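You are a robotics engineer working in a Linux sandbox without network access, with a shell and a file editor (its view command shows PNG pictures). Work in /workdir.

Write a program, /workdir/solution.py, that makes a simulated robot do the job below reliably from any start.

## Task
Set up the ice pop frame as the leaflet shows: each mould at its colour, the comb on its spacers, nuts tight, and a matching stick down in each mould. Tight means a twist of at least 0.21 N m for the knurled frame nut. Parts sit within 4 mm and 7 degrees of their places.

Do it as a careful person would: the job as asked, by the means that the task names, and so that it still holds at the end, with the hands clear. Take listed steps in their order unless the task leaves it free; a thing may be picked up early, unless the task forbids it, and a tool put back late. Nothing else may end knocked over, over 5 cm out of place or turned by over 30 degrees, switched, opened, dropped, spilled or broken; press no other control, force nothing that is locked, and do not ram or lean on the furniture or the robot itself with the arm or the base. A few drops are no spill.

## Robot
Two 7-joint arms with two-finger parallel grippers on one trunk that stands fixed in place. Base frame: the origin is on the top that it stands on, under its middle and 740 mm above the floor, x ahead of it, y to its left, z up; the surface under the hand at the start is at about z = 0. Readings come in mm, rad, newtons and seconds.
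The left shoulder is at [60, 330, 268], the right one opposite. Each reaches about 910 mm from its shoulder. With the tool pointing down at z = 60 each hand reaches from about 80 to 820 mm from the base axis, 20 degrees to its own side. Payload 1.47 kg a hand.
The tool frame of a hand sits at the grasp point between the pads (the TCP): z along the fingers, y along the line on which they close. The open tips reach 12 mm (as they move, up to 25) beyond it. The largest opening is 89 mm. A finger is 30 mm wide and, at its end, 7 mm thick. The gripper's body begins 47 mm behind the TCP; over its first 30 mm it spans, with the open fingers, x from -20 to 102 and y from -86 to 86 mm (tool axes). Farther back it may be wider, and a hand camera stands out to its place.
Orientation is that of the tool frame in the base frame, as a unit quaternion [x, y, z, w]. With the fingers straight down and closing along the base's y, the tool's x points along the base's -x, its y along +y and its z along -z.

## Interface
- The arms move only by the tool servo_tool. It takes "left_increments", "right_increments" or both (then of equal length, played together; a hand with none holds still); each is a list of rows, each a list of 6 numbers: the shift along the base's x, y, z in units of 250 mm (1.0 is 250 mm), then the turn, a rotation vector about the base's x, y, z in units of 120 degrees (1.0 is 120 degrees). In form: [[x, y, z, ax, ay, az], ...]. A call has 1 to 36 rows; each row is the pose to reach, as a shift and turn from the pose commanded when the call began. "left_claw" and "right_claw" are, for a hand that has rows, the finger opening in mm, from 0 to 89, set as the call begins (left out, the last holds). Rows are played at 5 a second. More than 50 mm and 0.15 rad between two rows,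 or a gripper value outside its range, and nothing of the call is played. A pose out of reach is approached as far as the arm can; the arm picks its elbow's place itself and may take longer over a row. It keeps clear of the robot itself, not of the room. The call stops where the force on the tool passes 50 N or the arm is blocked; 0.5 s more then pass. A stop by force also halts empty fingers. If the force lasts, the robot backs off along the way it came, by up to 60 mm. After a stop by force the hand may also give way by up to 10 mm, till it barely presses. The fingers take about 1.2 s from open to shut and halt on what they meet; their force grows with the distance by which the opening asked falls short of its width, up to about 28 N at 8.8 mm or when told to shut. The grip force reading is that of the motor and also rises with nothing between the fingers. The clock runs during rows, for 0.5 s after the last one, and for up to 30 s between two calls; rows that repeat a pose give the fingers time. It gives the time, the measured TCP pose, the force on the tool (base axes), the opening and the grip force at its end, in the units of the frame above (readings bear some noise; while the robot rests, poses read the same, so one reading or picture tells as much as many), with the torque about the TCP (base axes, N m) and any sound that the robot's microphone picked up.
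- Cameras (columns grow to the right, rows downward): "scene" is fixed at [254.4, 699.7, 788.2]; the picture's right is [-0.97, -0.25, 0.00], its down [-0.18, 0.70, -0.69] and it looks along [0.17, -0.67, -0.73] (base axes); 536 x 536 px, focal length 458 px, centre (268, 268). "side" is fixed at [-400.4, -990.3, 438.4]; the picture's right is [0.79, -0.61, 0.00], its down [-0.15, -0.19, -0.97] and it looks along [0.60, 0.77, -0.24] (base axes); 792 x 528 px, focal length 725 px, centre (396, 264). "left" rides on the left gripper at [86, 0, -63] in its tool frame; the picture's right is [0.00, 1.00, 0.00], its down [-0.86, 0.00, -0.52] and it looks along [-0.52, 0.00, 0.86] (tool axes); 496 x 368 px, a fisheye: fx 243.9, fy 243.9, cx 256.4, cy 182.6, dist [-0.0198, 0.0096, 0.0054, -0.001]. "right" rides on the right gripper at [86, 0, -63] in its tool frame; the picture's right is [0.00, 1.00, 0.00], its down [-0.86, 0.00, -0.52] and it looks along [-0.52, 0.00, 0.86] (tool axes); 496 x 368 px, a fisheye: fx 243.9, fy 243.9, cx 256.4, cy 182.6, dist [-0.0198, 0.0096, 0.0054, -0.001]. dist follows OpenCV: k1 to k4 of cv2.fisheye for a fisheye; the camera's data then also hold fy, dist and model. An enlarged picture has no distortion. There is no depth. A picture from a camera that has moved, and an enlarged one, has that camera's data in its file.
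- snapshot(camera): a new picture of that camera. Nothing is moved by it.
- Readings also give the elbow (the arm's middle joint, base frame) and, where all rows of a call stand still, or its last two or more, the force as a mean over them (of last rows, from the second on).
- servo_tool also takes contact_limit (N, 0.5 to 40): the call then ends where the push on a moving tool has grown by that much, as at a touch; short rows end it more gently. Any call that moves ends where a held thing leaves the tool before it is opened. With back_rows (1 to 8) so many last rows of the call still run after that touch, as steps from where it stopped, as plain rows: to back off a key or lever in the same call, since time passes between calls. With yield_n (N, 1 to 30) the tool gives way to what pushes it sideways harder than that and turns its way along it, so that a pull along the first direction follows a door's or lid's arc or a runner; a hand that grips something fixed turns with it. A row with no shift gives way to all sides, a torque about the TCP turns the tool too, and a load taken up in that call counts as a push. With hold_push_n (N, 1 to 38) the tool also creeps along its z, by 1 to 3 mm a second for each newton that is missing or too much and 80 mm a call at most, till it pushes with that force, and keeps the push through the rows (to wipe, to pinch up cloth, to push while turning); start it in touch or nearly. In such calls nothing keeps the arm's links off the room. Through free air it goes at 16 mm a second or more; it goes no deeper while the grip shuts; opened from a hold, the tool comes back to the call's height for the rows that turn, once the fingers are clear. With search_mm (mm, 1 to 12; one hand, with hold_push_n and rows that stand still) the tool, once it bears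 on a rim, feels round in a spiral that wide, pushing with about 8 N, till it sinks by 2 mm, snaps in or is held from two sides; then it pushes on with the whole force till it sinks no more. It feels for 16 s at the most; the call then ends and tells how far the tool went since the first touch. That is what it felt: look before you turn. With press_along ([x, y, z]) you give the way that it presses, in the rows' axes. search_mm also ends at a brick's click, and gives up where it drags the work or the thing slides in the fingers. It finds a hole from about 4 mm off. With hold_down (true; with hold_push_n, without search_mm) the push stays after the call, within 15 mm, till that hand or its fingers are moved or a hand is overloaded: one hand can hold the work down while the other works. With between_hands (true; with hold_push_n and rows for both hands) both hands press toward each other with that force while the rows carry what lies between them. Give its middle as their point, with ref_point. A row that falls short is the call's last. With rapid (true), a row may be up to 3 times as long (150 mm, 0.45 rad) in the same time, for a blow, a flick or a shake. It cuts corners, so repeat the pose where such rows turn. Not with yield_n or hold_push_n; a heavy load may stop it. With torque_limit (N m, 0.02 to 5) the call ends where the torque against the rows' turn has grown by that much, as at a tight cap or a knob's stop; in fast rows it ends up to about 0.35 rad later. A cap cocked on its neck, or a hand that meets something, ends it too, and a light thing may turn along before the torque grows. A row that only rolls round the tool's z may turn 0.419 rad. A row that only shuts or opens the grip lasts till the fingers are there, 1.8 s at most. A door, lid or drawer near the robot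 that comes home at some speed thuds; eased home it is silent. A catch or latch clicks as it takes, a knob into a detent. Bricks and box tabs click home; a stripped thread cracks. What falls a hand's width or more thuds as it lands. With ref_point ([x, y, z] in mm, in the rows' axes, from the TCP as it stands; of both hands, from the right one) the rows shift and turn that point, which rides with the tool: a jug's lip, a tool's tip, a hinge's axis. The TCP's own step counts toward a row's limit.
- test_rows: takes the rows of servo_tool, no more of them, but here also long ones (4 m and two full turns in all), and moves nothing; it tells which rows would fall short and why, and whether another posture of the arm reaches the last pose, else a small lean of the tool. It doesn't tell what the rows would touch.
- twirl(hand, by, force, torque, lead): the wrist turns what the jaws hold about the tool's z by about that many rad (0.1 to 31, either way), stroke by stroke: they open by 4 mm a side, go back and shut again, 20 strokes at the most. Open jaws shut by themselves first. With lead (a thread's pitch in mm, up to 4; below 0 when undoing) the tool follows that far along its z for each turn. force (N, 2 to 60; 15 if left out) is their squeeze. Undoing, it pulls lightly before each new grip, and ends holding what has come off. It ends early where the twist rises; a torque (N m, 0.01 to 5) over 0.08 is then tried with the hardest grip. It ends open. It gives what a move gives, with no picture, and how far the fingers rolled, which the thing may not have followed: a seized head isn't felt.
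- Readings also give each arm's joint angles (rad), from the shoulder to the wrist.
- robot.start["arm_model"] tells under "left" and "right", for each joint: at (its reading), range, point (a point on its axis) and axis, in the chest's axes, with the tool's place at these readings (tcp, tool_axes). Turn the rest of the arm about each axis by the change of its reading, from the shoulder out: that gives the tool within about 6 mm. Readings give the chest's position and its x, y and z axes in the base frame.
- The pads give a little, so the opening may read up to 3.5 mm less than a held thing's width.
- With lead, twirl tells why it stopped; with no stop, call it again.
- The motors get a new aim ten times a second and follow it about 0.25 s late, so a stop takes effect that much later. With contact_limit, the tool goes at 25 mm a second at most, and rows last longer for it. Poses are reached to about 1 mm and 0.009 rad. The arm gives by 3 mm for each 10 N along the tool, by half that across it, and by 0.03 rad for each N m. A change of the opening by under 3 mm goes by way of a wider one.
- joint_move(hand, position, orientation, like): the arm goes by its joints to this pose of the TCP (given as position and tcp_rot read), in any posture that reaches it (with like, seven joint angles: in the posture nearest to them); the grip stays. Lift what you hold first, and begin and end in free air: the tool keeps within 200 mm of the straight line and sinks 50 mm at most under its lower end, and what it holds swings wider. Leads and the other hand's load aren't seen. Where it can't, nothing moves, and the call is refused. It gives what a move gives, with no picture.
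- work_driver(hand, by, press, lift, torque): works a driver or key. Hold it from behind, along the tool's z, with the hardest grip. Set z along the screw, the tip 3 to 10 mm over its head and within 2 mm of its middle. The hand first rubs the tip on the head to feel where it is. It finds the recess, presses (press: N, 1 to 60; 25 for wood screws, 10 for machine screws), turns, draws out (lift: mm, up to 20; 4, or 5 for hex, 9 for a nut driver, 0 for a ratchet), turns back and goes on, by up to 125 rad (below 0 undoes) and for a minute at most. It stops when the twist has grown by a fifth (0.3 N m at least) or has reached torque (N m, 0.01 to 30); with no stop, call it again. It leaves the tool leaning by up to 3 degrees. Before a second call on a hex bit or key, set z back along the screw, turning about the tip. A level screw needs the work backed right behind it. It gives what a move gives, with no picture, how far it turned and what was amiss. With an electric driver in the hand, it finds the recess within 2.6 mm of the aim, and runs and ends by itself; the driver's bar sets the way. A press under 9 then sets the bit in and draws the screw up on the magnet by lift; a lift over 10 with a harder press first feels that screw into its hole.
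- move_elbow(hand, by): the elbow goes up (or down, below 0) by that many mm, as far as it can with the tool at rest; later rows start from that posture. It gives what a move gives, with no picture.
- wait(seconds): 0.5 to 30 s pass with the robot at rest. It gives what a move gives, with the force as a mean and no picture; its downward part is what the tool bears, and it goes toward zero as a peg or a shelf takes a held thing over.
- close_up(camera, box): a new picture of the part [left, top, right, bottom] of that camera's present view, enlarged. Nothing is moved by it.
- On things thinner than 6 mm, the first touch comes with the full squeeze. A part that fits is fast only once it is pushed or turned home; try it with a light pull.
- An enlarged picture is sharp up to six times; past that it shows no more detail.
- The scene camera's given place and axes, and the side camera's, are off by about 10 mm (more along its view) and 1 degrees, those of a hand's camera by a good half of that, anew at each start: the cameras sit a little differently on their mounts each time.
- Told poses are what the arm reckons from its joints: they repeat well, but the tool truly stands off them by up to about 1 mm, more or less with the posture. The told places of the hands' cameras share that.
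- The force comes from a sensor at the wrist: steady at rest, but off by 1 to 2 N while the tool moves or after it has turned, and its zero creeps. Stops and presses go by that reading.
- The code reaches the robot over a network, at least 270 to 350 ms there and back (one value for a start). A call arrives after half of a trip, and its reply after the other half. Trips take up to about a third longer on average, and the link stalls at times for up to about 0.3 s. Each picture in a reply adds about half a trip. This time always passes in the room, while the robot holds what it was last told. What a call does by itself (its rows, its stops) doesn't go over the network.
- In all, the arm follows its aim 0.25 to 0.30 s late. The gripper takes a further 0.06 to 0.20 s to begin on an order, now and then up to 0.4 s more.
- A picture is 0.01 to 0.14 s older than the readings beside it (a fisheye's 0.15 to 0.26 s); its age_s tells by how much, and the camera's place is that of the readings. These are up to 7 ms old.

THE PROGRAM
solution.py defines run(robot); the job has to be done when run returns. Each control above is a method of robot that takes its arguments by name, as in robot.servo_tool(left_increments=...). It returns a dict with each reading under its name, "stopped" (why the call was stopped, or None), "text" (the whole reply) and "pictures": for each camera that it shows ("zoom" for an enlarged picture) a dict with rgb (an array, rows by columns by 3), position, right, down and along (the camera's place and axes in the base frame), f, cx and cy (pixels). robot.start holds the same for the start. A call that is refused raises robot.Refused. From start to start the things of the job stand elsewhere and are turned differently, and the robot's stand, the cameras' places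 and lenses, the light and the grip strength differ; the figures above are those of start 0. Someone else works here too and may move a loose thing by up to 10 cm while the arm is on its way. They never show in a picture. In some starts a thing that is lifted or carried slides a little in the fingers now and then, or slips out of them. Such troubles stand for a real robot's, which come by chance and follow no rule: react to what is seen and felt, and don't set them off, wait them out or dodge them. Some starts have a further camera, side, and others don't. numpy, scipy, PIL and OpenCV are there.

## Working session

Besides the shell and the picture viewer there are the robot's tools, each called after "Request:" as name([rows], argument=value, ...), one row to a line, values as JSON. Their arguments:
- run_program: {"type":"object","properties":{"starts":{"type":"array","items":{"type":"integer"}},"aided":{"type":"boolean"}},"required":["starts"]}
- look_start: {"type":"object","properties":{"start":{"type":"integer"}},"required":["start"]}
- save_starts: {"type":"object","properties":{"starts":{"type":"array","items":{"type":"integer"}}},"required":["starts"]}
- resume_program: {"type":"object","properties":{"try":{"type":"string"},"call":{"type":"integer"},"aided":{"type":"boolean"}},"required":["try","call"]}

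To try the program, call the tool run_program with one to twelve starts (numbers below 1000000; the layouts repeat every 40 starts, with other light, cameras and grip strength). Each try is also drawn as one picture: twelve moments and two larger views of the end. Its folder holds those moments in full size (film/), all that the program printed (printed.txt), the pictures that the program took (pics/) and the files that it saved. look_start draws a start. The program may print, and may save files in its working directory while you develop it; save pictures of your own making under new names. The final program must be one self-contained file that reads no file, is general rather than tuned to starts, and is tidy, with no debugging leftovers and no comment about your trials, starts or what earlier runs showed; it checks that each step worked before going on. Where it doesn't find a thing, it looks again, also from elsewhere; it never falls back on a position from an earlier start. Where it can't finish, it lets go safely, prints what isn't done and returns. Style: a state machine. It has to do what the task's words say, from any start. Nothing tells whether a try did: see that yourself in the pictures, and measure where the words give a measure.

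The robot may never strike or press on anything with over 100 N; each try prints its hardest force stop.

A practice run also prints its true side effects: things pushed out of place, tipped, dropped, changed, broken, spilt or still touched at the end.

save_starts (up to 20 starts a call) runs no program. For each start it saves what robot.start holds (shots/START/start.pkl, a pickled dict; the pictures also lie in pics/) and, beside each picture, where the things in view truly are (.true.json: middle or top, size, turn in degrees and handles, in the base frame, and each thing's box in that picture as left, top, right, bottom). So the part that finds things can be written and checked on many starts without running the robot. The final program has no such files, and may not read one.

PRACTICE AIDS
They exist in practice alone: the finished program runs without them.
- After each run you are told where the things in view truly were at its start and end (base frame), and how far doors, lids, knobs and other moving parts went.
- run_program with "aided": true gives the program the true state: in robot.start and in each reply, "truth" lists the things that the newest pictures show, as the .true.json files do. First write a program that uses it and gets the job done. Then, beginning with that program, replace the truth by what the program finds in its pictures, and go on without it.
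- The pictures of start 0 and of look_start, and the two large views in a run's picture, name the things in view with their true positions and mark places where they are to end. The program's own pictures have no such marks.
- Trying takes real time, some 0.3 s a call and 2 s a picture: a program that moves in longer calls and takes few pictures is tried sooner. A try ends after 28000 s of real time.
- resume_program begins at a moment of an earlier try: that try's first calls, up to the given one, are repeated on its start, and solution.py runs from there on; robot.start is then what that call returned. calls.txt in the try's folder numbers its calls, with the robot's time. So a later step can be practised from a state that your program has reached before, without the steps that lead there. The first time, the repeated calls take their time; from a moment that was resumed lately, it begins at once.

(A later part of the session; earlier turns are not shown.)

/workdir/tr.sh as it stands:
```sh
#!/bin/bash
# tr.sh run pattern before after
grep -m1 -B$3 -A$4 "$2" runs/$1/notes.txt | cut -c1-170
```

Request:
run_program(starts=[473,431,455,467,400,409,437,416,429,434,485,412])

```text
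start 473: the program ran to its end; ended at 1134 s after 497 calls; force stops 0; side effects: none; picture: runs/051_start473/film.png
truly, at the start (base frame, mm): ice pop frame middle [291.0, 153.0, 65.0], turned -133.0 degrees; orange pop mould middle [557.0, 341.0, 50.0], turned -135.0 degrees; pink pop mould middle [401.0, 467.0, 13.0], turned 109.0 degrees; green pop mould middle [689.0, 373.0, 42.0], turned -64.0 degrees; orange pop mould middle [496.0, 402.0, 50.0], turned -135.0 degrees; green pop mould middle [482.0, 211.0, 42.0], turned -17.0 degrees; pink pop mould middle [635.0, 265.0, 42.0], turned 102.0 degrees; orange pop stick middle [83.0, -160.0, 62.0], turned -129.0 degrees; pink pop stick middle [160.0, -160.0, 62.0], turned -129.0 degrees; green pop stick middle [130.0, -197.0, 62.0], turned -129.0 degrees; orange pop stick middle [190.0, -123.0, 62.0], turned -129.0 degrees; green pop stick middle [144.0, -85.0, 62.0], turned -129.0 degrees; pink pop stick middle [113.0, -122.0, 62.0], turned -129.0 degrees; stick comb middle [202.0, 195.0, 6.0], turned -133.0 degrees; spacer middle [209.0, 426.0, 11.0], turned -125.0 degrees; spacer middle [97.0, 199.0, 11.0], turned -152.0 degrees
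truly, at the end (base frame, mm): ice pop frame middle [291.0, 153.0, 65.0], turned -133.0 degrees; orange pop mould middle [275.0, 135.0, 52.0], turned -134.0 degrees; pink pop mould middle [209.0, 66.0, 52.0], turned -134.0 degrees; green pop mould middle [308.0, 170.0, 52.0], turned -134.0 degrees; orange pop mould middle [375.0, 240.0, 52.0], turned -134.0 degrees; green pop mould middle [243.0, 100.0, 52.0], turned 46.0 degrees; pink pop mould middle [341.0, 205.0, 52.0], turned 47.0 degrees; orange pop stick middle [276.0, 136.0, 96.0], turned -134.0 degrees; pink pop stick middle [342.0, 206.0, 96.0], turned -133.0 degrees; green pop stick middle [243.0, 101.0, 96.0], turned -133.0 degrees; orange pop stick middle [375.0, 240.0, 96.0], turned -134.0 degrees; green pop stick middle [310.0, 170.0, 96.0], turned -134.0 degrees; pink pop stick middle [210.0, 65.0, 96.0], turned -133.0 degrees; stick comb middle [293.0, 153.0, 108.0], turned -133.0 degrees; spacer middle [408.0, 276.0, 91.0], turned -175.0 degrees; spacer middle [175.0, 30.0, 91.0], turned -173.0 degrees
Trouble in 'approach': the white spacer isn't where it was
Trouble in 'carry': the right hand would fall short
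The frame is set up.
t 1133.7 calls 497

start 431: the program ran to its end; ended at 1098 s after 483 calls; force stops 0; side effects: none; picture: runs/051_start431/film.png
truly, at the start (base frame, mm): ice pop frame middle [289.0, 13.0, 65.0], turned -98.0 degrees; orange pop mould middle [448.0, 331.0, 42.0], turned 152.0 degrees; pink pop mould middle [200.0, 266.0, 50.0], turned -90.0 degrees; green pop mould middle [148.0, 494.0, 42.0], turned -14.0 degrees; orange pop mould middle [200.0, 326.0, 50.0], turned -90.0 degrees; green pop mould middle [286.0, 266.0, 50.0], turned -90.0 degrees; pink pop mould middle [437.0, 435.0, 42.0], turned 113.0 degrees; orange pop stick middle [244.0, -379.0, 62.0], turned -79.0 degrees; pink pop stick middle [293.0, -320.0, 62.0], turned -79.0 degrees; green pop stick middle [303.0, -367.0, 62.0], turned -79.0 degrees; orange pop stick middle [283.0, -273.0, 62.0], turned -79.0 degrees; green pop stick middle [225.0, -285.0, 62.0], turned -79.0 degrees; pink pop stick middle [234.0, -332.0, 62.0], turned -79.0 degrees; stick comb middle [171.0, -6.0, 6.0], turned -93.0 degrees; spacer middle [108.0, 219.0, 11.0], turned -90.0 degrees; spacer middle [69.0, -137.0, 11.0], turned -69.0 degrees
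truly, at the end (base frame, mm): ice pop frame middle [289.0, 14.0, 65.0], turned -98.0 degrees; orange pop mould middle [306.0, 132.0, 52.0], turned 82.0 degrees; pink pop mould middle [273.0, -105.0, 52.0], turned -98.0 degrees; green pop mould middle [293.0, 37.0, 52.0], turned 81.0 degrees; orange pop mould middle [286.0, -11.0, 52.0], turned -98.0 degrees; green pop mould middle [279.0, -58.0, 52.0], turned -98.0 degrees; pink pop mould middle [299.0, 84.0, 52.0], turned 82.0 degrees; orange pop stick middle [287.0, -10.0, 96.0], turned -98.0 degrees; pink pop stick middle [300.0, 85.0, 96.0], turned -98.0 degrees; green pop stick middle [280.0, -57.0, 96.0], turned -98.0 degrees; orange pop stick middle [306.0, 132.0, 96.0], turned -98.0 degrees; green pop stick middle [293.0, 37.0, 96.0], turned -98.0 degrees; pink pop stick middle [274.0, -105.0, 96.0], turned -98.0 degrees; stick comb middle [290.0, 14.0, 108.0], turned -98.0 degrees; spacer middle [313.0, 182.0, 91.0], turned -120.0 degrees; spacer middle [266.0, -155.0, 91.0], turned -40.0 degrees
Trouble in 'carry': the left hand would fall short
Trouble in 'carry': the right hand would fall short
The frame is set up.
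t 1097.1 calls 483

start 455: the program ran to its end; ended at 1005 s after 426 calls; force stops 0; side effects: none; picture: runs/051_start455/film.png
truly, at the start (base frame, mm): ice pop frame middle [276.0, -77.0, 65.0], turned -87.0 degrees; orange pop mould middle [273.0, 224.0, 50.0], turned -92.0 degrees; pink pop mould middle [185.0, 166.0, 50.0], turned -92.0 degrees; green pop mould middle [292.0, 415.0, 42.0], turned -81.0 degrees; orange pop mould middle [187.0, 226.0, 50.0], turned -92.0 degrees; green pop mould middle [271.0, 164.0, 50.0], turned -92.0 degrees; pink pop mould middle [361.0, 221.0, 42.0], turned -56.0 degrees; orange pop stick middle [232.0, -449.0, 62.0], turned -107.0 degrees; pink pop stick middle [303.0, -421.0, 62.0], turned -107.0 degrees; green pop stick middle [289.0, -467.0, 62.0], turned -107.0 degrees; orange pop stick middle [317.0, -375.0, 62.0], turned -107.0 degrees; green pop stick middle [260.0, -357.0, 62.0], turned -107.0 degrees; pink pop stick middle [246.0, -403.0, 62.0], turned -107.0 degrees; stick comb middle [158.0, -76.0, 6.0], turned -85.0 degrees; spacer middle [-21.0, 89.0, 11.0], turned -106.0 degrees; spacer middle [149.0, -319.0, 11.0], turned 63.0 degrees
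truly, at the end (base frame, mm): ice pop frame middle [275.0, -77.0, 65.0], turned -87.0 degrees; orange pop mould middle [277.0, -100.0, 52.0], turned -87.0 degrees; pink pop mould middle [283.0, -196.0, 52.0], turned -87.0 degrees; green pop mould middle [275.0, -53.0, 52.0], turned -87.0 degrees; orange pop mould middle [270.0, 43.0, 52.0], turned -88.0 degrees; green pop mould middle [280.0, -149.0, 52.0], turned -87.0 degrees; pink pop mould middle [273.0, -5.0, 52.0], turned -87.0 degrees; orange pop stick middle [278.0, -101.0, 96.0], turned -87.0 degrees; pink pop stick middle [282.0, -196.0, 96.0], turned -87.0 degrees; green pop stick middle [280.0, -148.0, 96.0], turned -87.0 degrees; orange pop stick middle [270.0, 43.0, 96.0], turned -87.0 degrees; green pop stick middle [275.0, -53.0, 96.0], turned -87.0 degrees; pink pop stick middle [272.0, -5.0, 96.0], turned -87.0 degrees; stick comb middle [276.0, -77.0, 108.0], turned -87.0 degrees; spacer middle [268.0, 93.0, 91.0], turned -33.0 degrees; spacer middle [285.0, -246.0, 91.0], turned 50.0 degrees
The frame is set up.
t 1004.2 calls 426

start 467: the program ran to its end; ended at 1108 s after 472 calls; force stops 0; side effects: none; picture: runs/051_start467/film.png
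truly, at the start (base frame, mm): ice pop frame middle [304.0, -38.0, 65.0], turned -96.0 degrees; orange pop mould middle [353.0, 285.0, 50.0], turned -90.0 degrees; pink pop mould middle [267.0, 225.0, 50.0], turned -90.0 degrees; green pop mould middle [226.0, 439.0, 42.0], turned 92.0 degrees; orange pop mould middle [182.0, 273.0, 13.0], turned 12.0 degrees; green pop mould middle [353.0, 225.0, 50.0], turned -90.0 degrees; pink pop mould middle [432.0, 276.0, 42.0], turned -151.0 degrees; orange pop stick middle [324.0, -434.0, 62.0], turned -65.0 degrees; pink pop stick middle [359.0, -365.0, 62.0], turned -65.0 degrees; green pop stick middle [379.0, -409.0, 62.0], turned -65.0 degrees; orange pop stick middle [339.0, -322.0, 62.0], turned -65.0 degrees; green pop stick middle [284.0, -347.0, 62.0], turned -65.0 degrees; pink pop stick middle [304.0, -390.0, 62.0], turned -65.0 degrees; stick comb middle [164.0, -23.0, 6.0], turned -98.0 degrees; spacer middle [28.0, 128.0, 11.0], turned 100.0 degrees; spacer middle [67.0, -230.0, 11.0], turned -161.0 degrees
truly, at the end (base frame, mm): ice pop frame middle [304.0, -38.0, 65.0], turned -96.0 degrees; orange pop mould middle [318.0, 82.0, 52.0], turned -96.0 degrees; pink pop mould middle [292.0, -156.0, 52.0], turned -96.0 degrees; green pop mould middle [308.0, -13.0, 52.0], turned 84.0 degrees; orange pop mould middle [302.0, -61.0, 52.0], turned 84.0 degrees; green pop mould middle [297.0, -110.0, 52.0], turned -96.0 degrees; pink pop mould middle [313.0, 33.0, 52.0], turned -96.0 degrees; orange pop stick middle [302.0, -62.0, 96.0], turned -97.0 degrees; pink pop stick middle [313.0, 34.0, 96.0], turned -97.0 degrees; green pop stick middle [298.0, -110.0, 96.0], turned -96.0 degrees; orange pop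 stick middle [318.0, 80.0, 96.0], turned -96.0 degrees; green pop stick middle [308.0, -14.0, 96.0], turned -96.0 degrees; pink pop stick middle [292.0, -158.0, 96.0], turned -97.0 degrees; stick comb middle [305.0, -38.0, 108.0], turned -96.0 degrees; spacer middle [324.0, 132.0, 91.0], turned 64.0 degrees; spacer middle [286.0, -207.0, 91.0], turned -150.0 degrees
The frame is set up.
t 1107.7 calls 472

start 400: the program ran to its end; ended at 969 s after 433 calls; force stops 0; side effects: none; picture: runs/051_start400/film.png
truly, at the start (base frame, mm): ice pop frame middle [396.0, -80.0, 65.0], turned -102.0 degrees; orange pop mould middle [505.0, 233.0, 42.0], turned 9.0 degrees; pink pop mould middle [317.0, 175.0, 50.0], turned -90.0 degrees; green pop mould middle [283.0, 400.0, 13.0], turned -83.0 degrees; orange pop mould middle [317.0, 235.0, 50.0], turned -90.0 degrees; green pop mould middle [403.0, 175.0, 50.0], turned -90.0 degrees; pink pop mould middle [587.0, 281.0, 42.0], turned 158.0 degrees; orange pop stick middle [357.0, -421.0, 62.0], turned -96.0 degrees; pink pop stick middle [421.0, -380.0, 62.0], turned -96.0 degrees; green pop stick middle [416.0, -428.0, 62.0], turned -96.0 degrees; orange pop stick middle [427.0, -332.0, 62.0], turned -96.0 degrees; green pop stick middle [367.0, -326.0, 62.0], turned -96.0 degrees; pink pop stick middle [362.0, -373.0, 62.0], turned -96.0 degrees; stick comb middle [203.0, -82.0, 6.0], turned -86.0 degrees; spacer middle [230.0, 174.0, 11.0], turned -50.0 degrees; spacer middle [274.0, -170.0, 11.0], turned -34.0 degrees
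truly, at the end (base frame, mm): ice pop frame middle [396.0, -79.0, 65.0], turned -102.0 degrees; orange pop mould middle [422.0, 38.0, 52.0], turned 78.0 degrees; pink pop mould middle [373.0, -197.0, 52.0], turned -102.0 degrees; green pop mould middle [402.0, -56.0, 52.0], turned 78.0 degrees; orange pop mould middle [393.0, -103.0, 52.0], turned -102.0 degrees; green pop mould middle [382.0, -151.0, 52.0], turned -102.0 degrees; pink pop mould middle [412.0, -9.0, 52.0], turned 78.0 degrees; orange pop stick middle [393.0, -103.0, 96.0], turned -102.0 degrees; pink pop stick middle [413.0, -9.0, 96.0], turned -102.0 degrees; green pop stick middle [382.0, -151.0, 96.0], turned -102.0 degrees; orange pop stick middle [423.0, 37.0, 96.0], turned -102.0 degrees; green pop stick middle [403.0, -56.0, 96.0], turned -102.0 degrees; pink pop stick middle [373.0, -197.0, 96.0], turned -102.0 degrees; stick comb middle [397.0, -80.0, 108.0], turned -102.0 degrees; spacer middle [432.0, 86.0, 91.0], turned -87.0 degrees; spacer middle [362.0, -246.0, 91.0], turned -60.0 degrees
The frame is set up.
t 968.8 calls 433

start 409: the program ran to its end; ended at 1002 s after 427 calls; force stops 0; side effects: none; picture: runs/051_start409/film.png
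truly, at the start (base frame, mm): ice pop frame middle [395.0, 35.0, 65.0], turned -83.0 degrees; orange pop mould middle [403.0, 335.0, 50.0], turned -90.0 degrees; pink pop mould middle [201.0, 223.0, 13.0], turned 13.0 degrees; green pop mould middle [317.0, 395.0, 50.0], turned -90.0 degrees; orange pop mould middle [317.0, 335.0, 50.0], turned -90.0 degrees; green pop mould middle [403.0, 275.0, 50.0], turned -90.0 degrees; pink pop mould middle [503.0, 372.0, 42.0], turned 34.0 degrees; orange pop stick middle [356.0, -347.0, 62.0], turned -115.0 degrees; pink pop stick middle [431.0, -330.0, 62.0], turned -115.0 degrees; green pop stick middle [410.0, -373.0, 62.0], turned -115.0 degrees; orange pop stick middle [451.0, -286.0, 62.0], turned -115.0 degrees; green pop stick middle [397.0, -261.0, 62.0], turned -115.0 degrees; pink pop stick middle [377.0, -304.0, 62.0], turned -115.0 degrees; stick comb middle [231.0, 11.0, 6.0], turned -93.0 degrees; spacer middle [47.0, 159.0, 11.0], turned -70.0 degrees; spacer middle [87.0, -52.0, 11.0], turned 87.0 degrees
truly, at the end (base frame, mm): ice pop frame middle [394.0, 35.0, 65.0], turned -83.0 degrees; orange pop mould middle [399.0, 11.0, 52.0], turned -83.0 degrees; pink pop mould middle [411.0, -83.0, 52.0], turned 97.0 degrees; green pop mould middle [392.0, 58.0, 52.0], turned -83.0 degrees; orange pop mould middle [380.0, 154.0, 52.0], turned -83.0 degrees; green pop mould middle [404.0, -36.0, 52.0], turned -83.0 degrees; pink pop mould middle [387.0, 106.0, 52.0], turned 97.0 degrees; orange pop stick middle [399.0, 11.0, 96.0], turned -83.0 degrees; pink pop stick middle [411.0, -84.0, 96.0], turned -83.0 degrees; green pop stick middle [405.0, -37.0, 96.0], turned -83.0 degrees; orange pop stick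 middle [381.0, 154.0, 96.0], turned -83.0 degrees; green pop stick middle [393.0, 59.0, 96.0], turned -83.0 degrees; pink pop stick middle [387.0, 107.0, 96.0], turned -83.0 degrees; stick comb middle [396.0, 35.0, 108.0], turned -83.0 degrees; spacer middle [374.0, 204.0, 91.0], turned -137.0 degrees; spacer middle [417.0, -133.0, 91.0], turned 119.0 degrees
The frame is set up.
t 1001.6 calls 427

start 437: the program ran to its end; ended at 1226 s after 564 calls; force stops 0; side effects: none; picture: runs/051_start437/film.png
truly, at the start (base frame, mm): ice pop frame middle [314.0, -63.0, 65.0], turned -89.0 degrees; orange pop mould middle [397.0, 253.0, 50.0], turned -88.0 degrees; pink pop mould middle [313.0, 191.0, 50.0], turned -88.0 degrees; green pop mould middle [191.0, 342.0, 13.0], turned 174.0 degrees; orange pop mould middle [311.0, 251.0, 50.0], turned -88.0 degrees; green pop mould middle [399.0, 193.0, 50.0], turned -88.0 degrees; pink pop mould middle [497.0, 367.0, 13.0], turned 21.0 degrees; orange pop stick middle [315.0, -480.0, 62.0], turned -63.0 degrees; pink pop stick middle [347.0, -410.0, 62.0], turned -63.0 degrees; green pop stick middle [369.0, -453.0, 62.0], turned -63.0 degrees; orange pop stick middle [326.0, -367.0, 62.0], turned -63.0 degrees; green pop stick middle [272.0, -394.0, 62.0], turned -63.0 degrees; pink pop stick middle [294.0, -437.0, 62.0], turned -63.0 degrees; stick comb middle [217.0, -74.0, 6.0], turned -87.0 degrees; spacer middle [133.0, 11.0, 11.0], turned -70.0 degrees; spacer middle [154.0, -271.0, 11.0], turned -129.0 degrees
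truly, at the end (base frame, mm): ice pop frame middle [314.0, -63.0, 65.0], turned -89.0 degrees; orange pop mould middle [313.0, 58.0, 52.0], turned -89.0 degrees; pink pop mould middle [317.0, -182.0, 52.0], turned -89.0 degrees; green pop mould middle [314.0, -39.0, 52.0], turned -89.0 degrees; orange pop mould middle [315.0, -86.0, 52.0], turned -89.0 degrees; green pop mould middle [316.0, -135.0, 52.0], turned -89.0 degrees; pink pop mould middle [314.0, 9.0, 52.0], turned -89.0 degrees; orange pop stick middle [315.0, -87.0, 96.0], turned -89.0 degrees; pink pop stick middle [314.0, 9.0, 96.0], turned -89.0 degrees; green pop stick middle [316.0, -135.0, 96.0], turned -89.0 degrees; orange pop stick middle [313.0, 57.0, 96.0], turned -89.0 degrees; green pop stick middle [315.0, -38.0, 96.0], turned -89.0 degrees; pink pop stick middle [317.0, -182.0, 96.0], turned -89.0 degrees; stick comb middle [315.0, -62.0, 108.0], turned -89.0 degrees; spacer middle [312.0, 108.0, 91.0], turned -111.0 degrees; spacer middle [317.0, -233.0, 91.0], turned -140.0 degrees
Trouble in 'approach': the white spacer isn't where it was
Trouble in 'choose': no white spacer is in sight
Trouble in 'choose': no white spacer is in sight
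The frame is set up.
t 1225.4 calls 564

start 416: the program ran to its end; ended at 1436 s after 670 calls; force stops 0; side effects: none; picture: runs/051_start416/film.png
truly, at the start (base frame, mm): ice pop frame middle [354.0, -30.0, 65.0], turned -90.0 degrees; orange pop mould middle [543.0, 253.0, 42.0], turned 149.0 degrees; pink pop mould middle [317.0, 225.0, 50.0], turned -90.0 degrees; green pop mould middle [366.0, 431.0, 25.0], turned 1.0 degrees; orange pop mould middle [317.0, 285.0, 50.0], turned -90.0 degrees; green pop mould middle [467.0, 163.0, 42.0], turned -92.0 degrees; pink pop mould middle [479.0, 392.0, 42.0], turned -75.0 degrees; orange pop stick middle [374.0, -384.0, 62.0], turned -84.0 degrees; pink pop stick middle [429.0, -330.0, 62.0], turned -84.0 degrees; green pop stick middle [434.0, -378.0, 62.0], turned -84.0 degrees; orange pop stick middle [424.0, -283.0, 62.0], turned -84.0 degrees; green pop stick middle [364.0, -289.0, 62.0], turned -84.0 degrees; pink pop stick middle [369.0, -337.0, 62.0], turned -84.0 degrees; stick comb middle [254.0, -106.0, 6.0], turned 95.0 degrees; spacer middle [239.0, 151.0, 11.0], turned 126.0 degrees; spacer middle [150.0, -214.0, 11.0], turned -104.0 degrees
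truly, at the end (base frame, mm): ice pop frame middle [354.0, -30.0, 65.0], turned -90.0 degrees; orange pop mould middle [354.0, 91.0, 52.0], turned -90.0 degrees; pink pop mould middle [355.0, -150.0, 52.0], turned -90.0 degrees; green pop mould middle [355.0, -6.0, 52.0], turned 90.0 degrees; orange pop mould middle [355.0, -54.0, 52.0], turned -90.0 degrees; green pop mould middle [355.0, -102.0, 52.0], turned -90.0 degrees; pink pop mould middle [355.0, 42.0, 52.0], turned -90.0 degrees; orange pop stick middle [356.0, -54.0, 96.0], turned -90.0 degrees; pink pop stick middle [356.0, 42.0, 96.0], turned -90.0 degrees; green pop stick middle [356.0, -102.0, 96.0], turned -90.0 degrees; orange pop stick middle [355.0, 91.0, 96.0], turned -90.0 degrees; green pop stick middle [355.0, -6.0, 96.0], turned -90.0 degrees; pink pop stick middle [356.0, -150.0, 96.0], turned -90.0 degrees; stick comb middle [355.0, -30.0, 108.0], turned -90.0 degrees; spacer middle [355.0, 141.0, 91.0], turned 100.0 degrees; spacer middle [355.0, -199.0, 91.0], turned -114.0 degrees
Trouble in 'carry': the orange mould slipped out of the fingers
Trouble in 'choose': no orange mould is in sight
Trouble in 'approach': the pink mould isn't where it was
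Trouble in 'choose': no pink mould is in sight
The frame is set up.
t 1435.7 calls 670

start 429: the program ran to its end; ended at 922 s after 406 calls; force stops 0; side effects: none; picture: runs/051_start429/film.png
truly, at the start (base frame, mm): ice pop frame middle [398.0, 178.0, 65.0], turned -87.0 degrees; orange pop mould middle [543.0, 430.0, 42.0], turned -46.0 degrees; pink pop mould middle [304.0, 416.0, 50.0], turned -91.0 degrees; green pop mould middle [313.0, 605.0, 42.0], turned 98.0 degrees; orange pop mould middle [304.0, 476.0, 50.0], turned -91.0 degrees; green pop mould middle [390.0, 415.0, 50.0], turned -91.0 degrees; pink pop mould middle [458.0, 638.0, 42.0], turned 31.0 degrees; orange pop stick middle [384.0, -207.0, 62.0], turned -100.0 degrees; pink pop stick middle [451.0, -170.0, 62.0], turned -100.0 degrees; green pop stick middle [443.0, -218.0, 62.0], turned -100.0 degrees; orange pop stick middle [459.0, -123.0, 62.0], turned -100.0 degrees; green pop stick middle [400.0, -113.0, 62.0], turned -100.0 degrees; pink pop stick middle [392.0, -160.0, 62.0], turned -100.0 degrees; stick comb middle [292.0, 68.0, 6.0], turned -92.0 degrees; spacer middle [218.0, 488.0, 11.0], turned -68.0 degrees; spacer middle [204.0, 5.0, 11.0], turned -165.0 degrees
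truly, at the end (base frame, mm): ice pop frame middle [398.0, 178.0, 65.0], turned -87.0 degrees; orange pop mould middle [400.0, 153.0, 52.0], turned -87.0 degrees; pink pop mould middle [405.0, 58.0, 52.0], turned -87.0 degrees; green pop mould middle [397.0, 202.0, 52.0], turned 93.0 degrees; orange pop mould middle [393.0, 297.0, 52.0], turned -87.0 degrees; green pop mould middle [402.0, 106.0, 52.0], turned -87.0 degrees; pink pop mould middle [395.0, 250.0, 52.0], turned 93.0 degrees; orange pop stick middle [400.0, 154.0, 96.0], turned -89.0 degrees; pink pop stick middle [404.0, 59.0, 96.0], turned -87.0 degrees; green pop stick middle [402.0, 106.0, 96.0], turned -87.0 degrees; orange pop stick middle [393.0, 298.0, 96.0], turned -87.0 degrees; green pop stick middle [397.0, 202.0, 96.0], turned -87.0 degrees; pink pop stick middle [396.0, 250.0, 96.0], turned -87.0 degrees; stick comb middle [399.0, 178.0, 108.0], turned -87.0 degrees; spacer middle [391.0, 347.0, 91.0], turned -125.0 degrees; spacer middle [408.0, 8.0, 91.0], turned -130.0 degrees
The frame is set up.
t 921.4 calls 406

start 434: the program ran to its end; ended at 1004 s after 429 calls; force stops 0; side effects: none; picture: runs/051_start434/film.png
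truly, at the start (base frame, mm): ice pop frame middle [374.0, -29.0, 65.0], turned -104.0 degrees; orange pop mould middle [616.0, 261.0, 42.0], turned -170.0 degrees; pink pop mould middle [338.0, 220.0, 50.0], turned -90.0 degrees; green pop mould middle [316.0, 416.0, 42.0], turned 95.0 degrees; orange pop mould middle [338.0, 280.0, 50.0], turned -90.0 degrees; green pop mould middle [424.0, 221.0, 50.0], turned -90.0 degrees; pink pop mould middle [529.0, 448.0, 42.0], turned -87.0 degrees; orange pop stick middle [421.0, -397.0, 62.0], turned -95.0 degrees; pink pop stick middle [485.0, -354.0, 62.0], turned -95.0 degrees; green pop stick middle [481.0, -402.0, 62.0], turned -95.0 degrees; orange pop stick middle [489.0, -307.0, 62.0], turned -95.0 degrees; green pop stick middle [429.0, -301.0, 62.0], turned -95.0 degrees; pink pop stick middle [425.0, -349.0, 62.0], turned -95.0 degrees; stick comb middle [208.0, 10.0, 6.0], turned 76.0 degrees; spacer middle [246.0, 254.0, 11.0], turned 170.0 degrees; spacer middle [250.0, -212.0, 11.0], turned -24.0 degrees
truly, at the end (base frame, mm): ice pop frame middle [374.0, -29.0, 65.0], turned -103.0 degrees; orange pop mould middle [403.0, 87.0, 52.0], turned -103.0 degrees; pink pop mould middle [348.0, -146.0, 52.0], turned -103.0 degrees; green pop mould middle [381.0, -6.0, 52.0], turned 77.0 degrees; orange pop mould middle [370.0, -53.0, 52.0], turned -103.0 degrees; green pop mould middle [358.0, -100.0, 52.0], turned -103.0 degrees; pink pop mould middle [392.0, 40.0, 52.0], turned -103.0 degrees; orange pop stick middle [370.0, -54.0, 96.0], turned -104.0 degrees; pink pop stick middle [392.0, 40.0, 96.0], turned -104.0 degrees; green pop stick middle [359.0, -100.0, 96.0], turned -103.0 degrees; orange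 pop stick middle [404.0, 87.0, 96.0], turned -104.0 degrees; green pop stick middle [381.0, -7.0, 96.0], turned -104.0 degrees; pink pop stick middle [347.0, -147.0, 96.0], turned -103.0 degrees; stick comb middle [375.0, -30.0, 108.0], turned -104.0 degrees; spacer middle [414.0, 137.0, 91.0], turned 135.0 degrees; spacer middle [336.0, -195.0, 91.0], turned -26.0 degrees
The frame is set up.
t 1003.0 calls 429

start 485: the program ran to its end; ended at 1169 s after 514 calls; force stops 0; side effects: none; picture: runs/051_start485/film.png
truly, at the start (base frame, mm): ice pop frame middle [307.0, 120.0, 65.0], turned -143.0 degrees; orange pop mould middle [559.0, 360.0, 50.0], turned -131.0 degrees; pink pop mould middle [455.0, 371.0, 50.0], turned -131.0 degrees; green pop mould middle [642.0, 502.0, 42.0], turned 83.0 degrees; orange pop mould middle [495.0, 416.0, 50.0], turned -131.0 degrees; green pop mould middle [520.0, 315.0, 50.0], turned -131.0 degrees; pink pop mould middle [674.0, 268.0, 42.0], turned -142.0 degrees; orange pop stick middle [69.0, -173.0, 62.0], turned -118.0 degrees; pink pop stick middle [144.0, -159.0, 62.0], turned -118.0 degrees; green pop stick middle [121.0, -201.0, 62.0], turned -118.0 degrees; orange pop stick middle [167.0, -117.0, 62.0], turned -118.0 degrees; green pop stick middle [114.0, -88.0, 62.0], turned -118.0 degrees; pink pop stick middle [92.0, -130.0, 62.0], turned -118.0 degrees; stick comb middle [236.0, 202.0, 6.0], turned -134.0 degrees; spacer middle [375.0, 462.0, 11.0], turned 35.0 degrees; spacer middle [-4.0, 153.0, 11.0], turned 28.0 degrees
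truly, at the end (base frame, mm): ice pop frame middle [308.0, 120.0, 65.0], turned -143.0 degrees; orange pop mould middle [405.0, 191.0, 52.0], turned -143.0 degrees; pink pop mould middle [213.0, 47.0, 52.0], turned -143.0 degrees; green pop mould middle [328.0, 133.0, 52.0], turned 37.0 degrees; orange pop mould middle [290.0, 104.0, 52.0], turned -143.0 degrees; green pop mould middle [252.0, 75.0, 52.0], turned -143.0 degrees; pink pop mould middle [366.0, 163.0, 52.0], turned -143.0 degrees; orange pop stick middle [289.0, 104.0, 96.0], turned -143.0 degrees; pink pop stick middle [366.0, 162.0, 96.0], turned -143.0 degrees; green pop stick middle [252.0, 76.0, 96.0], turned -143.0 degrees; orange pop stick middle [405.0, 191.0, 96.0], turned -143.0 degrees; green pop stick middle [329.0, 134.0, 96.0], turned -143.0 degrees; pink pop stick middle [213.0, 47.0, 96.0], turned -143.0 degrees; stick comb middle [309.0, 119.0, 108.0], turned -143.0 degrees; spacer middle [444.0, 221.0, 91.0], turned -7.0 degrees; spacer middle [173.0, 16.0, 91.0], turned 62.0 degrees
Trouble in 'carry': the yellow nut slipped out of the fingers
Trouble in 'carry': the yellow nut slipped out of the fingers
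The frame is set up.
t 1168.0 calls 514

start 412: the program ran to its end; ended at 1111 s after 508 calls; force stops 0; side effects: none; picture: runs/051_start412/film.png
truly, at the start (base frame, mm): ice pop frame middle [378.0, -40.0, 65.0], turned -90.0 degrees; orange pop mould middle [572.0, 180.0, 42.0], turned 126.0 degrees; pink pop mould middle [306.0, 169.0, 44.0], turned 145.0 degrees; green pop mould middle [341.0, 428.0, 13.0], turned 50.0 degrees; orange pop mould middle [303.0, 284.0, 50.0], turned -92.0 degrees; green pop mould middle [473.0, 169.0, 42.0], turned 132.0 degrees; pink pop mould middle [484.0, 337.0, 42.0], turned 25.0 degrees; orange pop stick middle [349.0, -376.0, 62.0], turned -97.0 degrees; pink pop stick middle [414.0, -336.0, 62.0], turned -97.0 degrees; green pop stick middle [409.0, -383.0, 62.0], turned -97.0 degrees; orange pop stick middle [420.0, -288.0, 62.0], turned -97.0 degrees; green pop stick middle [361.0, -281.0, 62.0], turned -97.0 degrees; pink pop stick middle [355.0, -328.0, 62.0], turned -97.0 degrees; stick comb middle [260.0, -36.0, 6.0], turned -90.0 degrees; spacer middle [106.0, 51.0, 11.0], turned 14.0 degrees; spacer middle [107.0, -231.0, 11.0], turned 87.0 degrees
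truly, at the end (base frame, mm): ice pop frame middle [378.0, -40.0, 65.0], turned -90.0 degrees; orange pop mould middle [379.0, -65.0, 52.0], turned 90.0 degrees; pink pop mould middle [379.0, -160.0, 52.0], turned 90.0 degrees; green pop mould middle [379.0, -16.0, 52.0], turned -91.0 degrees; orange pop mould middle [378.0, 79.0, 52.0], turned -90.0 degrees; green pop mould middle [380.0, -112.0, 52.0], turned 90.0 degrees; pink pop mould middle [378.0, 32.0, 52.0], turned 91.0 degrees; orange pop stick middle [379.0, -64.0, 96.0], turned -90.0 degrees; pink pop stick middle [381.0, -160.0, 96.0], turned -90.0 degrees; green pop stick middle [380.0, -112.0, 96.0], turned -90.0 degrees; orange pop stick middle [379.0, 81.0, 96.0], turned -89.0 degrees; green pop stick middle [379.0, -16.0, 96.0], turned -90.0 degrees; pink pop stick middle [379.0, 33.0, 96.0], turned -90.0 degrees; stick comb middle [379.0, -40.0, 108.0], turned -90.0 degrees; spacer middle [377.0, 130.0, 91.0], turned 13.0 degrees; spacer middle [380.0, -211.0, 91.0], turned 118.0 degrees
Trouble in 'approach': something has changed around [260. -36.   6.]
Trouble in 'approach': the white spacer isn't where it was
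The frame is set up.
t 1110.6 calls 508
```

```bash
cd /workdir && cp -r src bak/src14 && ls runs | tail -15 && grep -c 'rose to the torque' runs/051_*/notes.txt; cat src/h_lookout.py
```

```text
048_start445
049_start0
050_start433
051_start400
051_start409
051_start412
051_start416
051_start429
051_start431
051_start434
051_start437
051_start455
051_start467
051_start473
051_start485
runs/051_start400/notes.txt:2
runs/051_start409/notes.txt:2
runs/051_start412/notes.txt:2
runs/051_start416/notes.txt:2
runs/051_start429/notes.txt:2
runs/051_start431/notes.txt:2
runs/051_start434/notes.txt:2
runs/051_start437/notes.txt:2
runs/051_start455/notes.txt:2
runs/051_start467/notes.txt:2
runs/051_start473/notes.txt:2
runs/051_start485/notes.txt:2


# ---------------------------------------------------------------- looking

SEEN = 0.55


class Lookout:
    """Keeps the cell's knowledge of the things up to date."""

    def __init__(self, cell):
        self.cell = cell

    def look(self, points, far, views, arms=None, pitches=(28,), width=None):
        """Adds the most telling new view of these points to the views."""
        arm = self.cell.go_to_see(points, far, views, arms, pitches)
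        views.append(arm.picture(np.mean(points, axis=0), width) if width else arm.picture())
        views[-1].robot_bodies += [Body(arm.load.shape, arm.load.pose) for arm in self.cell.arms if arm.load]

    def first_looks(self):
        """Lifts each hand where it is and tips its camera down, to find the table and with it the wall."""
        cell, views = self.cell, []
        balls = np.vstack([arm.balls(arm.linkage.told) for arm in cell.arms] + [STAND_BALLS[:3]])
        for arm in sorted(cell.arms, key=lambda arm: -arm.pose[2, 3]):
            goal = arm.pose @ about(Z * -200, Y * (25 * DEG - np.arcsin(arm.pose[2, 0])))
            goal[2, 3] = 400
            arm.move(between(arm.pose, goal))
            views.append(arm.picture(slope=1.4))
        fixed = [View(picture, Mount(), (), balls) for name, picture in cell.robot.start["pictures"].items()
                 if name not in HANDS]
        cell.table = find_table(views + fixed, [arm.linkage.shoulder for arm in cell.arms])
        return views

    def survey(self):
        """Finds how the cameras sit on the hands, and every thing on the table. Returns the labels' colours."""
        cell, frame = self.cell, None
        views = [] if cell.table else self.first_looks()
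        for count in (9, 11, 13, 15):
            while len(views) < count:
                self.look(cell.table_points(), 470, views)
            for arm in cell.arms:
                shift_mount(arm.mount, views)
            if comb := find_part(views, COMBS, "blue", Ground(cell.table.pose, TABLE_SIZE, 5.0), [], 0):
                fit(views, [Freedom(comb, ON_TABLE)], [], (12, 8, 5, 3), True, self.mount_freedoms(0.1))
                if frame := find_fixture(views, FRAME, cell.table, [comb]):
                    break
        else:
            raise Trouble("the frame or the comb wasn't found")
        cell.frame, cell.things = frame, [frame, comb]
        self.calibrate(views, (4, 3, 2, 2))
        comb.refit(views, cell.things)
        self.find_missing(views)
        near = self.near_views()
        views += near
        self.calibrate(views, (6, 4))
        labels = self.read_labels(views)
        self.calibrate(views, (4, 3, 2, 2))
        by_camera = [[view for view in near if view.mount is arm.mount] for arm in cell.arms]
        if any(own and support(own, frame, cell.things)[0] < SEEN for own in by_camera):
            raise Trouble("the frame isn't where it was")
        for thing in cell.things:
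            fit(views, [thing.freedom() if isinstance(thing, Part) else Freedom(thing, ON_TABLE)], cell.things, (3, 2))
        for part in cell.parts():
            part.is_sure = part.at_rest
        self.search(views)
        return labels

    def near_views(self):
        """Views of the frame from near by, with each camera and from several sides."""
        near, points = [], apply(self.cell.frame.pose, [[x, 0, PLATE_TOP] for x in SLOTS])
        for arm in self.cell.arms:
            own = []
            with contextlib.suppress(NoWay):
                for pitches in ((0,), (25, -15), (0,)):
                    self.look(points, 230, own, [arm], pitches)
            near += own
        return near

    def mount_freedoms(self, spread):
        """Lets each camera turn about its hand's TCP, and shift by about so many mm."""
        return [Freedom(arm.mount, (spread, spread, 2 * spread, 0.7, 0.7, 0.7), shift(inverse(CAMERA)[:3, 3]))
                for arm in self.cell.arms]

    def calibrate(self, views, reaches):
        """Fits both camera mounts closely, to views of the frame, the comb and their own fingers."""
        cell = self.cell
        free = [Freedom(body, ON_TABLE) for body in [cell.frame] + cell.parts(COMBS)]
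        free += [Freedom(finger, (0.2, 0.2, 0.2, 0, 0, 0)) for view in views[-6:] for finger in view.fingers]
        fit(views, free, cell.things, reaches, mounts=self.mount_freedoms(1.5))

    def read_labels(self, views):
        """Turns the known frame so that its labels are on its -y side, and returns their colours."""
        frame = self.cell.frame
        patch = np.array([[x, -47, z] for x in np.linspace(-17, 17, 6) for z in (58, 62, 72, 76)])
        for _ in range(6):
            readings = []
            for pose in (frame.pose, frame.pose @ turn(Z * np.pi)):
                votes = np.zeros((len(SLOTS), len(COLOURS)))
                for view, (k, x) in itertools.product(views, enumerate(SLOTS)):
                    points = apply(pose, patch + X * x)
                    if unit(view.eye - points[0]) @ pose[:3, 1] < -0.2:
                        shown = view.shows(points, [thing for thing in self.cell.things if thing is not frame])
                        columns, rows = np.int32(np.rint(view.project(points[shown]))).T
                        votes[k] += np.bincount(view.colours[rows, columns], minlength=len(COLOURS))
                readings.append((votes[:, [COLOURS.index(colour) for colour in FLAVOURS]], pose))
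            votes, frame.pose = max(readings, key=lambda reading: reading[0].sum())
            labels = [FLAVOURS[k] for k in votes.argmax(1)]
            if sorted(labels) == sorted(2 * FLAVOURS) and np.all(votes.max(1) > 8 + 0.6 * votes.sum(1)):
                return labels
            sides = [[x, y, 66] for x in SLOTS for y in (-49, 49)]
            self.look(apply(frame.pose, sides), 300, views, pitches=(-15,))
        raise Trouble("the frame's labels can't be read")

    def missing(self):
        shapes = [thing.shape for thing in self.cell.things]
        parts = [(kind, colour) for kind, colour, count in PARTS
                 for _ in range(count - len(self.cell.parts(kind, colour)))]
        return [shape for shape in FIXTURES if shape not in shapes], parts

    def find_missing(self, views):
        """Adds to the known things whichever of the missing ones these views show."""
        cell = self.cell
        fixtures, parts = self.missing()
        for shape in fixtures:
            cell.things += filter(None, [find_fixture(views, shape, cell.table, cell.things)])
        ground = Ground(cell.table.pose, TABLE_SIZE, 5.0)
        for kind, colour in parts:
            cell.things += filter(None, [self.find(views, kind, colour, ground)])

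    def find(self, views, kind, colour, ground):
        """A part of this kind and colour that wasn't known, in a seat or else over this ground, or None."""
        things = self.cell.things
        for seat in self.cell.seats:
            part = Part(kind, colour, seat.pose)
            if seat.holds(part) and not any(map(seat.holds, self.cell.parts())):
                share = min(part.refit(views, things), colour_share(views, part, things))
                shown = support(views, part, things)[1] / len(part.shape.points)
                if share > 0.7 and shown > 0.08 and seat.holds(part):
                    return part
        return find_part(views, kind, colour, ground, things)

    def search(self, views, *first_rounds):
        """Looks from more and more places, as long as a part is missing. Each round has its points and distance."""
        for points, far in [*first_rounds] + [(self.cell.table_points(), far) for far in (400, 330, 330, 330, 280)]:
            self.find_missing(views)
            if not self.missing()[1]:
                return
            with contextlib.suppress(NoWay):
                for _ in range(3):
                    self.look(points, far, views)
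        self.find_missing(views)

    def rescan(self, point):
        """Looks anew around a point, forgets what is no longer where it was, and finds it again."""
        cell, views = self.cell, []
        for _ in range(3):
            self.look(circle(200, 20, point[:2], 6).tolist() + [[*point[:2], 20]], 370, views)
        self.follow_frame(views)
        self.find_missing(views)
        for thing in [thing for thing in cell.things if thing is not cell.frame and self.doubts(views, thing)]:
            cell.things.remove(thing)
            if thing.shape in FIXTURES:
                cell.things.append(find_fixture(views, thing.shape, cell.table, cell.things, 0.65) or thing)
        self.search(views, (circle(80, 20, point[:2], 6), 300))

    def study(self, part):
        """Finds from near by how a part lies, or that it isn't there."""
        cell, views = self.cell, []
        size = 130 + 2 * part.shape.radius
        for pitches in ((28, 0), (0,), (0, -15)):
            try:
                self.look([part.bulk], 150 + size / 2, views, pitches=pitches, width=size)
            except NoWay:
                self.look([part.bulk], 270 + size / 2, views, pitches=(28, 0), width=size)
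        self.fit_frame(views)
        cell.things.remove(part)
        ground = Ground(flat(*part.bulk[:2], 0), (size, size), 3.0)
        found = self.find(views, part.kind, part.colour, ground)
        if found:
            found.is_sure = True
            cell.things.append(found)

    def doubts(self, views, thing, within=2.5):
        """Whether these views should show a good deal of a thing, and don't. A spacer stays on its stud."""
        others = self.cell.things
        share, tried = support(views, thing, others, within)
        if tried < 0.12 * len(thing.shape.points) or (thing in self.cell.riders and thing.kind is SPACERS):
            return False
        return share < 0.5 or (thing.colour not in (None, "white") and colour_share(views, thing, others) < 0.35)

    def check_around(self, view, point):
        """Makes sure that the things near a point are where they were."""
        things = self.cell.things
        for thing in (thing for thing in things if thing.shape is not LEAFLET):
            if norm(thing.middle - point) < thing.shape.radius + 70 and self.doubts([view], thing, within=4):
                raise Trouble(f"something has changed around {np.round(thing.middle)}")

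    def fit_frame(self, views, ends_hidden=False):
        """Fits the frame, with what sits in it. Returns whether these views bear it out."""
        cell, frame = self.cell, self.cell.frame
        group = [frame] + cell.riders
        before, start = [thing.pose for thing in group], frame.pose
        spread = 0 if ends_hidden else 4, 4, 0.3, 0, 0, 2
        for reach in (0, 8):
            frame.pose = shift(-Z * start[2, 3]) @ start
            if reach:
                slide(views, frame, cell.things, reach)
            for rider in group[1:]:
                rider.pose = frame.pose @ inverse(start) @ rider.pose
            fit(views, [Freedom(frame, spread, frame.pose, group[1:])], cell.things, (6, 3, 2))
            shares, counts = np.array([support(views, thing, cell.things, within=0.8) for thing in group]).T
            if shares @ counts >= SEEN * counts.sum():
                return True
            for thing, pose in zip(group, before):
                thing.pose = pose
        return False

    def follow_frame(self, views):
        """Finds the frame again if it has been moved, and takes what sits in it along."""
        cell, frame = self.cell, self.cell.frame
        for _ in range(4):
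            if self.fit_frame(views):
                return
            for _ in range(2):
                self.look(apply(frame.pose, oblong(450, 200, 40)), 420, views)
            found = find_fixture(views, FRAME, cell.table, [], least_share=0.3)
            if found:
                half_turn = turn(Z * np.pi * (found.pose[:3, 0] @ frame.pose[:3, 0] < 0))
                change = found.pose @ half_turn @ inverse(frame.pose)
                for thing in [frame] + cell.riders:
                    thing.pose = change @ thing.pose
        raise Trouble("the frame wasn't found again")

    def fit_load(self, arm, views, roll=0.3):
        """Finds how the load sits between the fingers, where it may have slid along the pads and turned on them.

        Its distance from the camera shows least, so that is left as it was unless the picture speaks against it.
        """
        part, others, start = arm.load, self.cell.things, arm.load.pose
        pads = arm.pose @ shift(Z * (tip_reach(arm.opening) - 7))
        sight = pads @ turn(Y * -46 * DEG)
        guesses = [(0, 0, 0.1, 0, 0.12), (0, 0, 2, 0, 0.04)]
        for skew in (0, 5) if part.kind is MOULDS else (0,):
            guesses += [(angle, 16, 2, skew, -skew / 60) for angle in (0, 7, -7, 15, -15, 25, -25)]
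        results = []
        for angle, span, freedom, skew, bonus in guesses:
            part.pose = about(pads[:3, 3], pads[:3, 1] * angle * DEG) @ start
            spread = 3, 0.5, freedom, roll + skew, 0.3 + 2 * freedom, 0.3 + skew
            if span:
                slide(views, part, others, span, (pads[:3, 0], pads[:3, 2]))
            slide(views, part, others, 2.5, (sight[:3, 0], sight[:3, 1]))
            fit(views, [Freedom(part, spread, sight)], others, (10 + 2 * skew, 6 + skew, 3 + skew // 2, 2, 2))
            slip = norm(apply(part.pose @ inverse(start), pads[:3, 3]) - pads[:3, 3])
            results.append((support(views, part, others, 0.4, evenly=True)[0] + bonus - (slip / 60) ** 2, part.pose))
            if len(results) > 1 and max(share for share, _ in results) > 0.88 - 0.03 * skew:
                break
        share, pose = max(results, key=lambda pair: pair[0])
        part.pose = pose if share > 0.5 else start
        arm.load_in_tool = inverse(arm.pose) @ part.pose
        return share > 0.5
```

```bash
cd /workdir && ./tr.sh 051_start437 "TROUBLE" 3 6 | cut -c1-220 | head -80; echo ------; ./tr.sh 051_start416 "TROUBLE" 3 6 | cut -c1-220 | head -100
```

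```text
224   396     refit white spacer [-0.1 0.6 0.0|0.0 0.0 0.0] 0.98
224   396 == white spacer (154.5 -270.1 0.0|-0.0 -0.0 -83.0) left w20/34 p-20 r0 cost 12.0 -> white spacer at +170 mm cpu 0.5
238   434     refit white spacer [-10.7 -6.6 0.0|0.0 0.0 -0.0] 0.13
238   434 TROUBLE approach the white spacer isn't where it was
252   455     frame True [-0.3 -0.8 0.4|0.0 -0.0 0.1] 0.95 791
260   464   recover cpu 1.9
270   482     frame True [3.3 1.6 -0.2|-0.0 0.0 0.1] 1.00 37
270   482 TROUBLE choose no white spacer is in sight
279   493     frame True [-2.5 -0.1 -0.5|-0.0 0.0 -0.1] 0.92 1566
279   493   recover cpu 0.9
------
 59   121     refit orange mould [0.6 -0.0 -0.0|0.0 -0.0 0.3] 0.93
 61   127   grip 55.9 [ 0.1 -0.1  0. ]
 65   133 stopped servo_tool stopped in row 7 (left hand): the held thing left the tool; the commanded pose is now the measured one
 66   135 TROUBLE travel the orange mould slipped out of the fingers
 66   135 TROUBLE carry the orange mould slipped out of the fingers
 77   149     frame True [-0.0 -0.1 0.2|0.0 -0.0 -0.1] 0.73 2097
 77   149   recover cpu 1.3
 86   161     frame True [0.6 -0.3 -0.2|0.0 -0.0 0.0] 0.99 196
 86   161 == orange mould (543.2 252.9 0.0|0.0 -0.0 -29.1) left w56/70 p0 r0 cost 8.5 -> orange mould at -120 mm cpu 0.2
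 91   169     refit orange mould [-0.0 0.4 0.0|0.0 0.0 -1.3] 0.94
```

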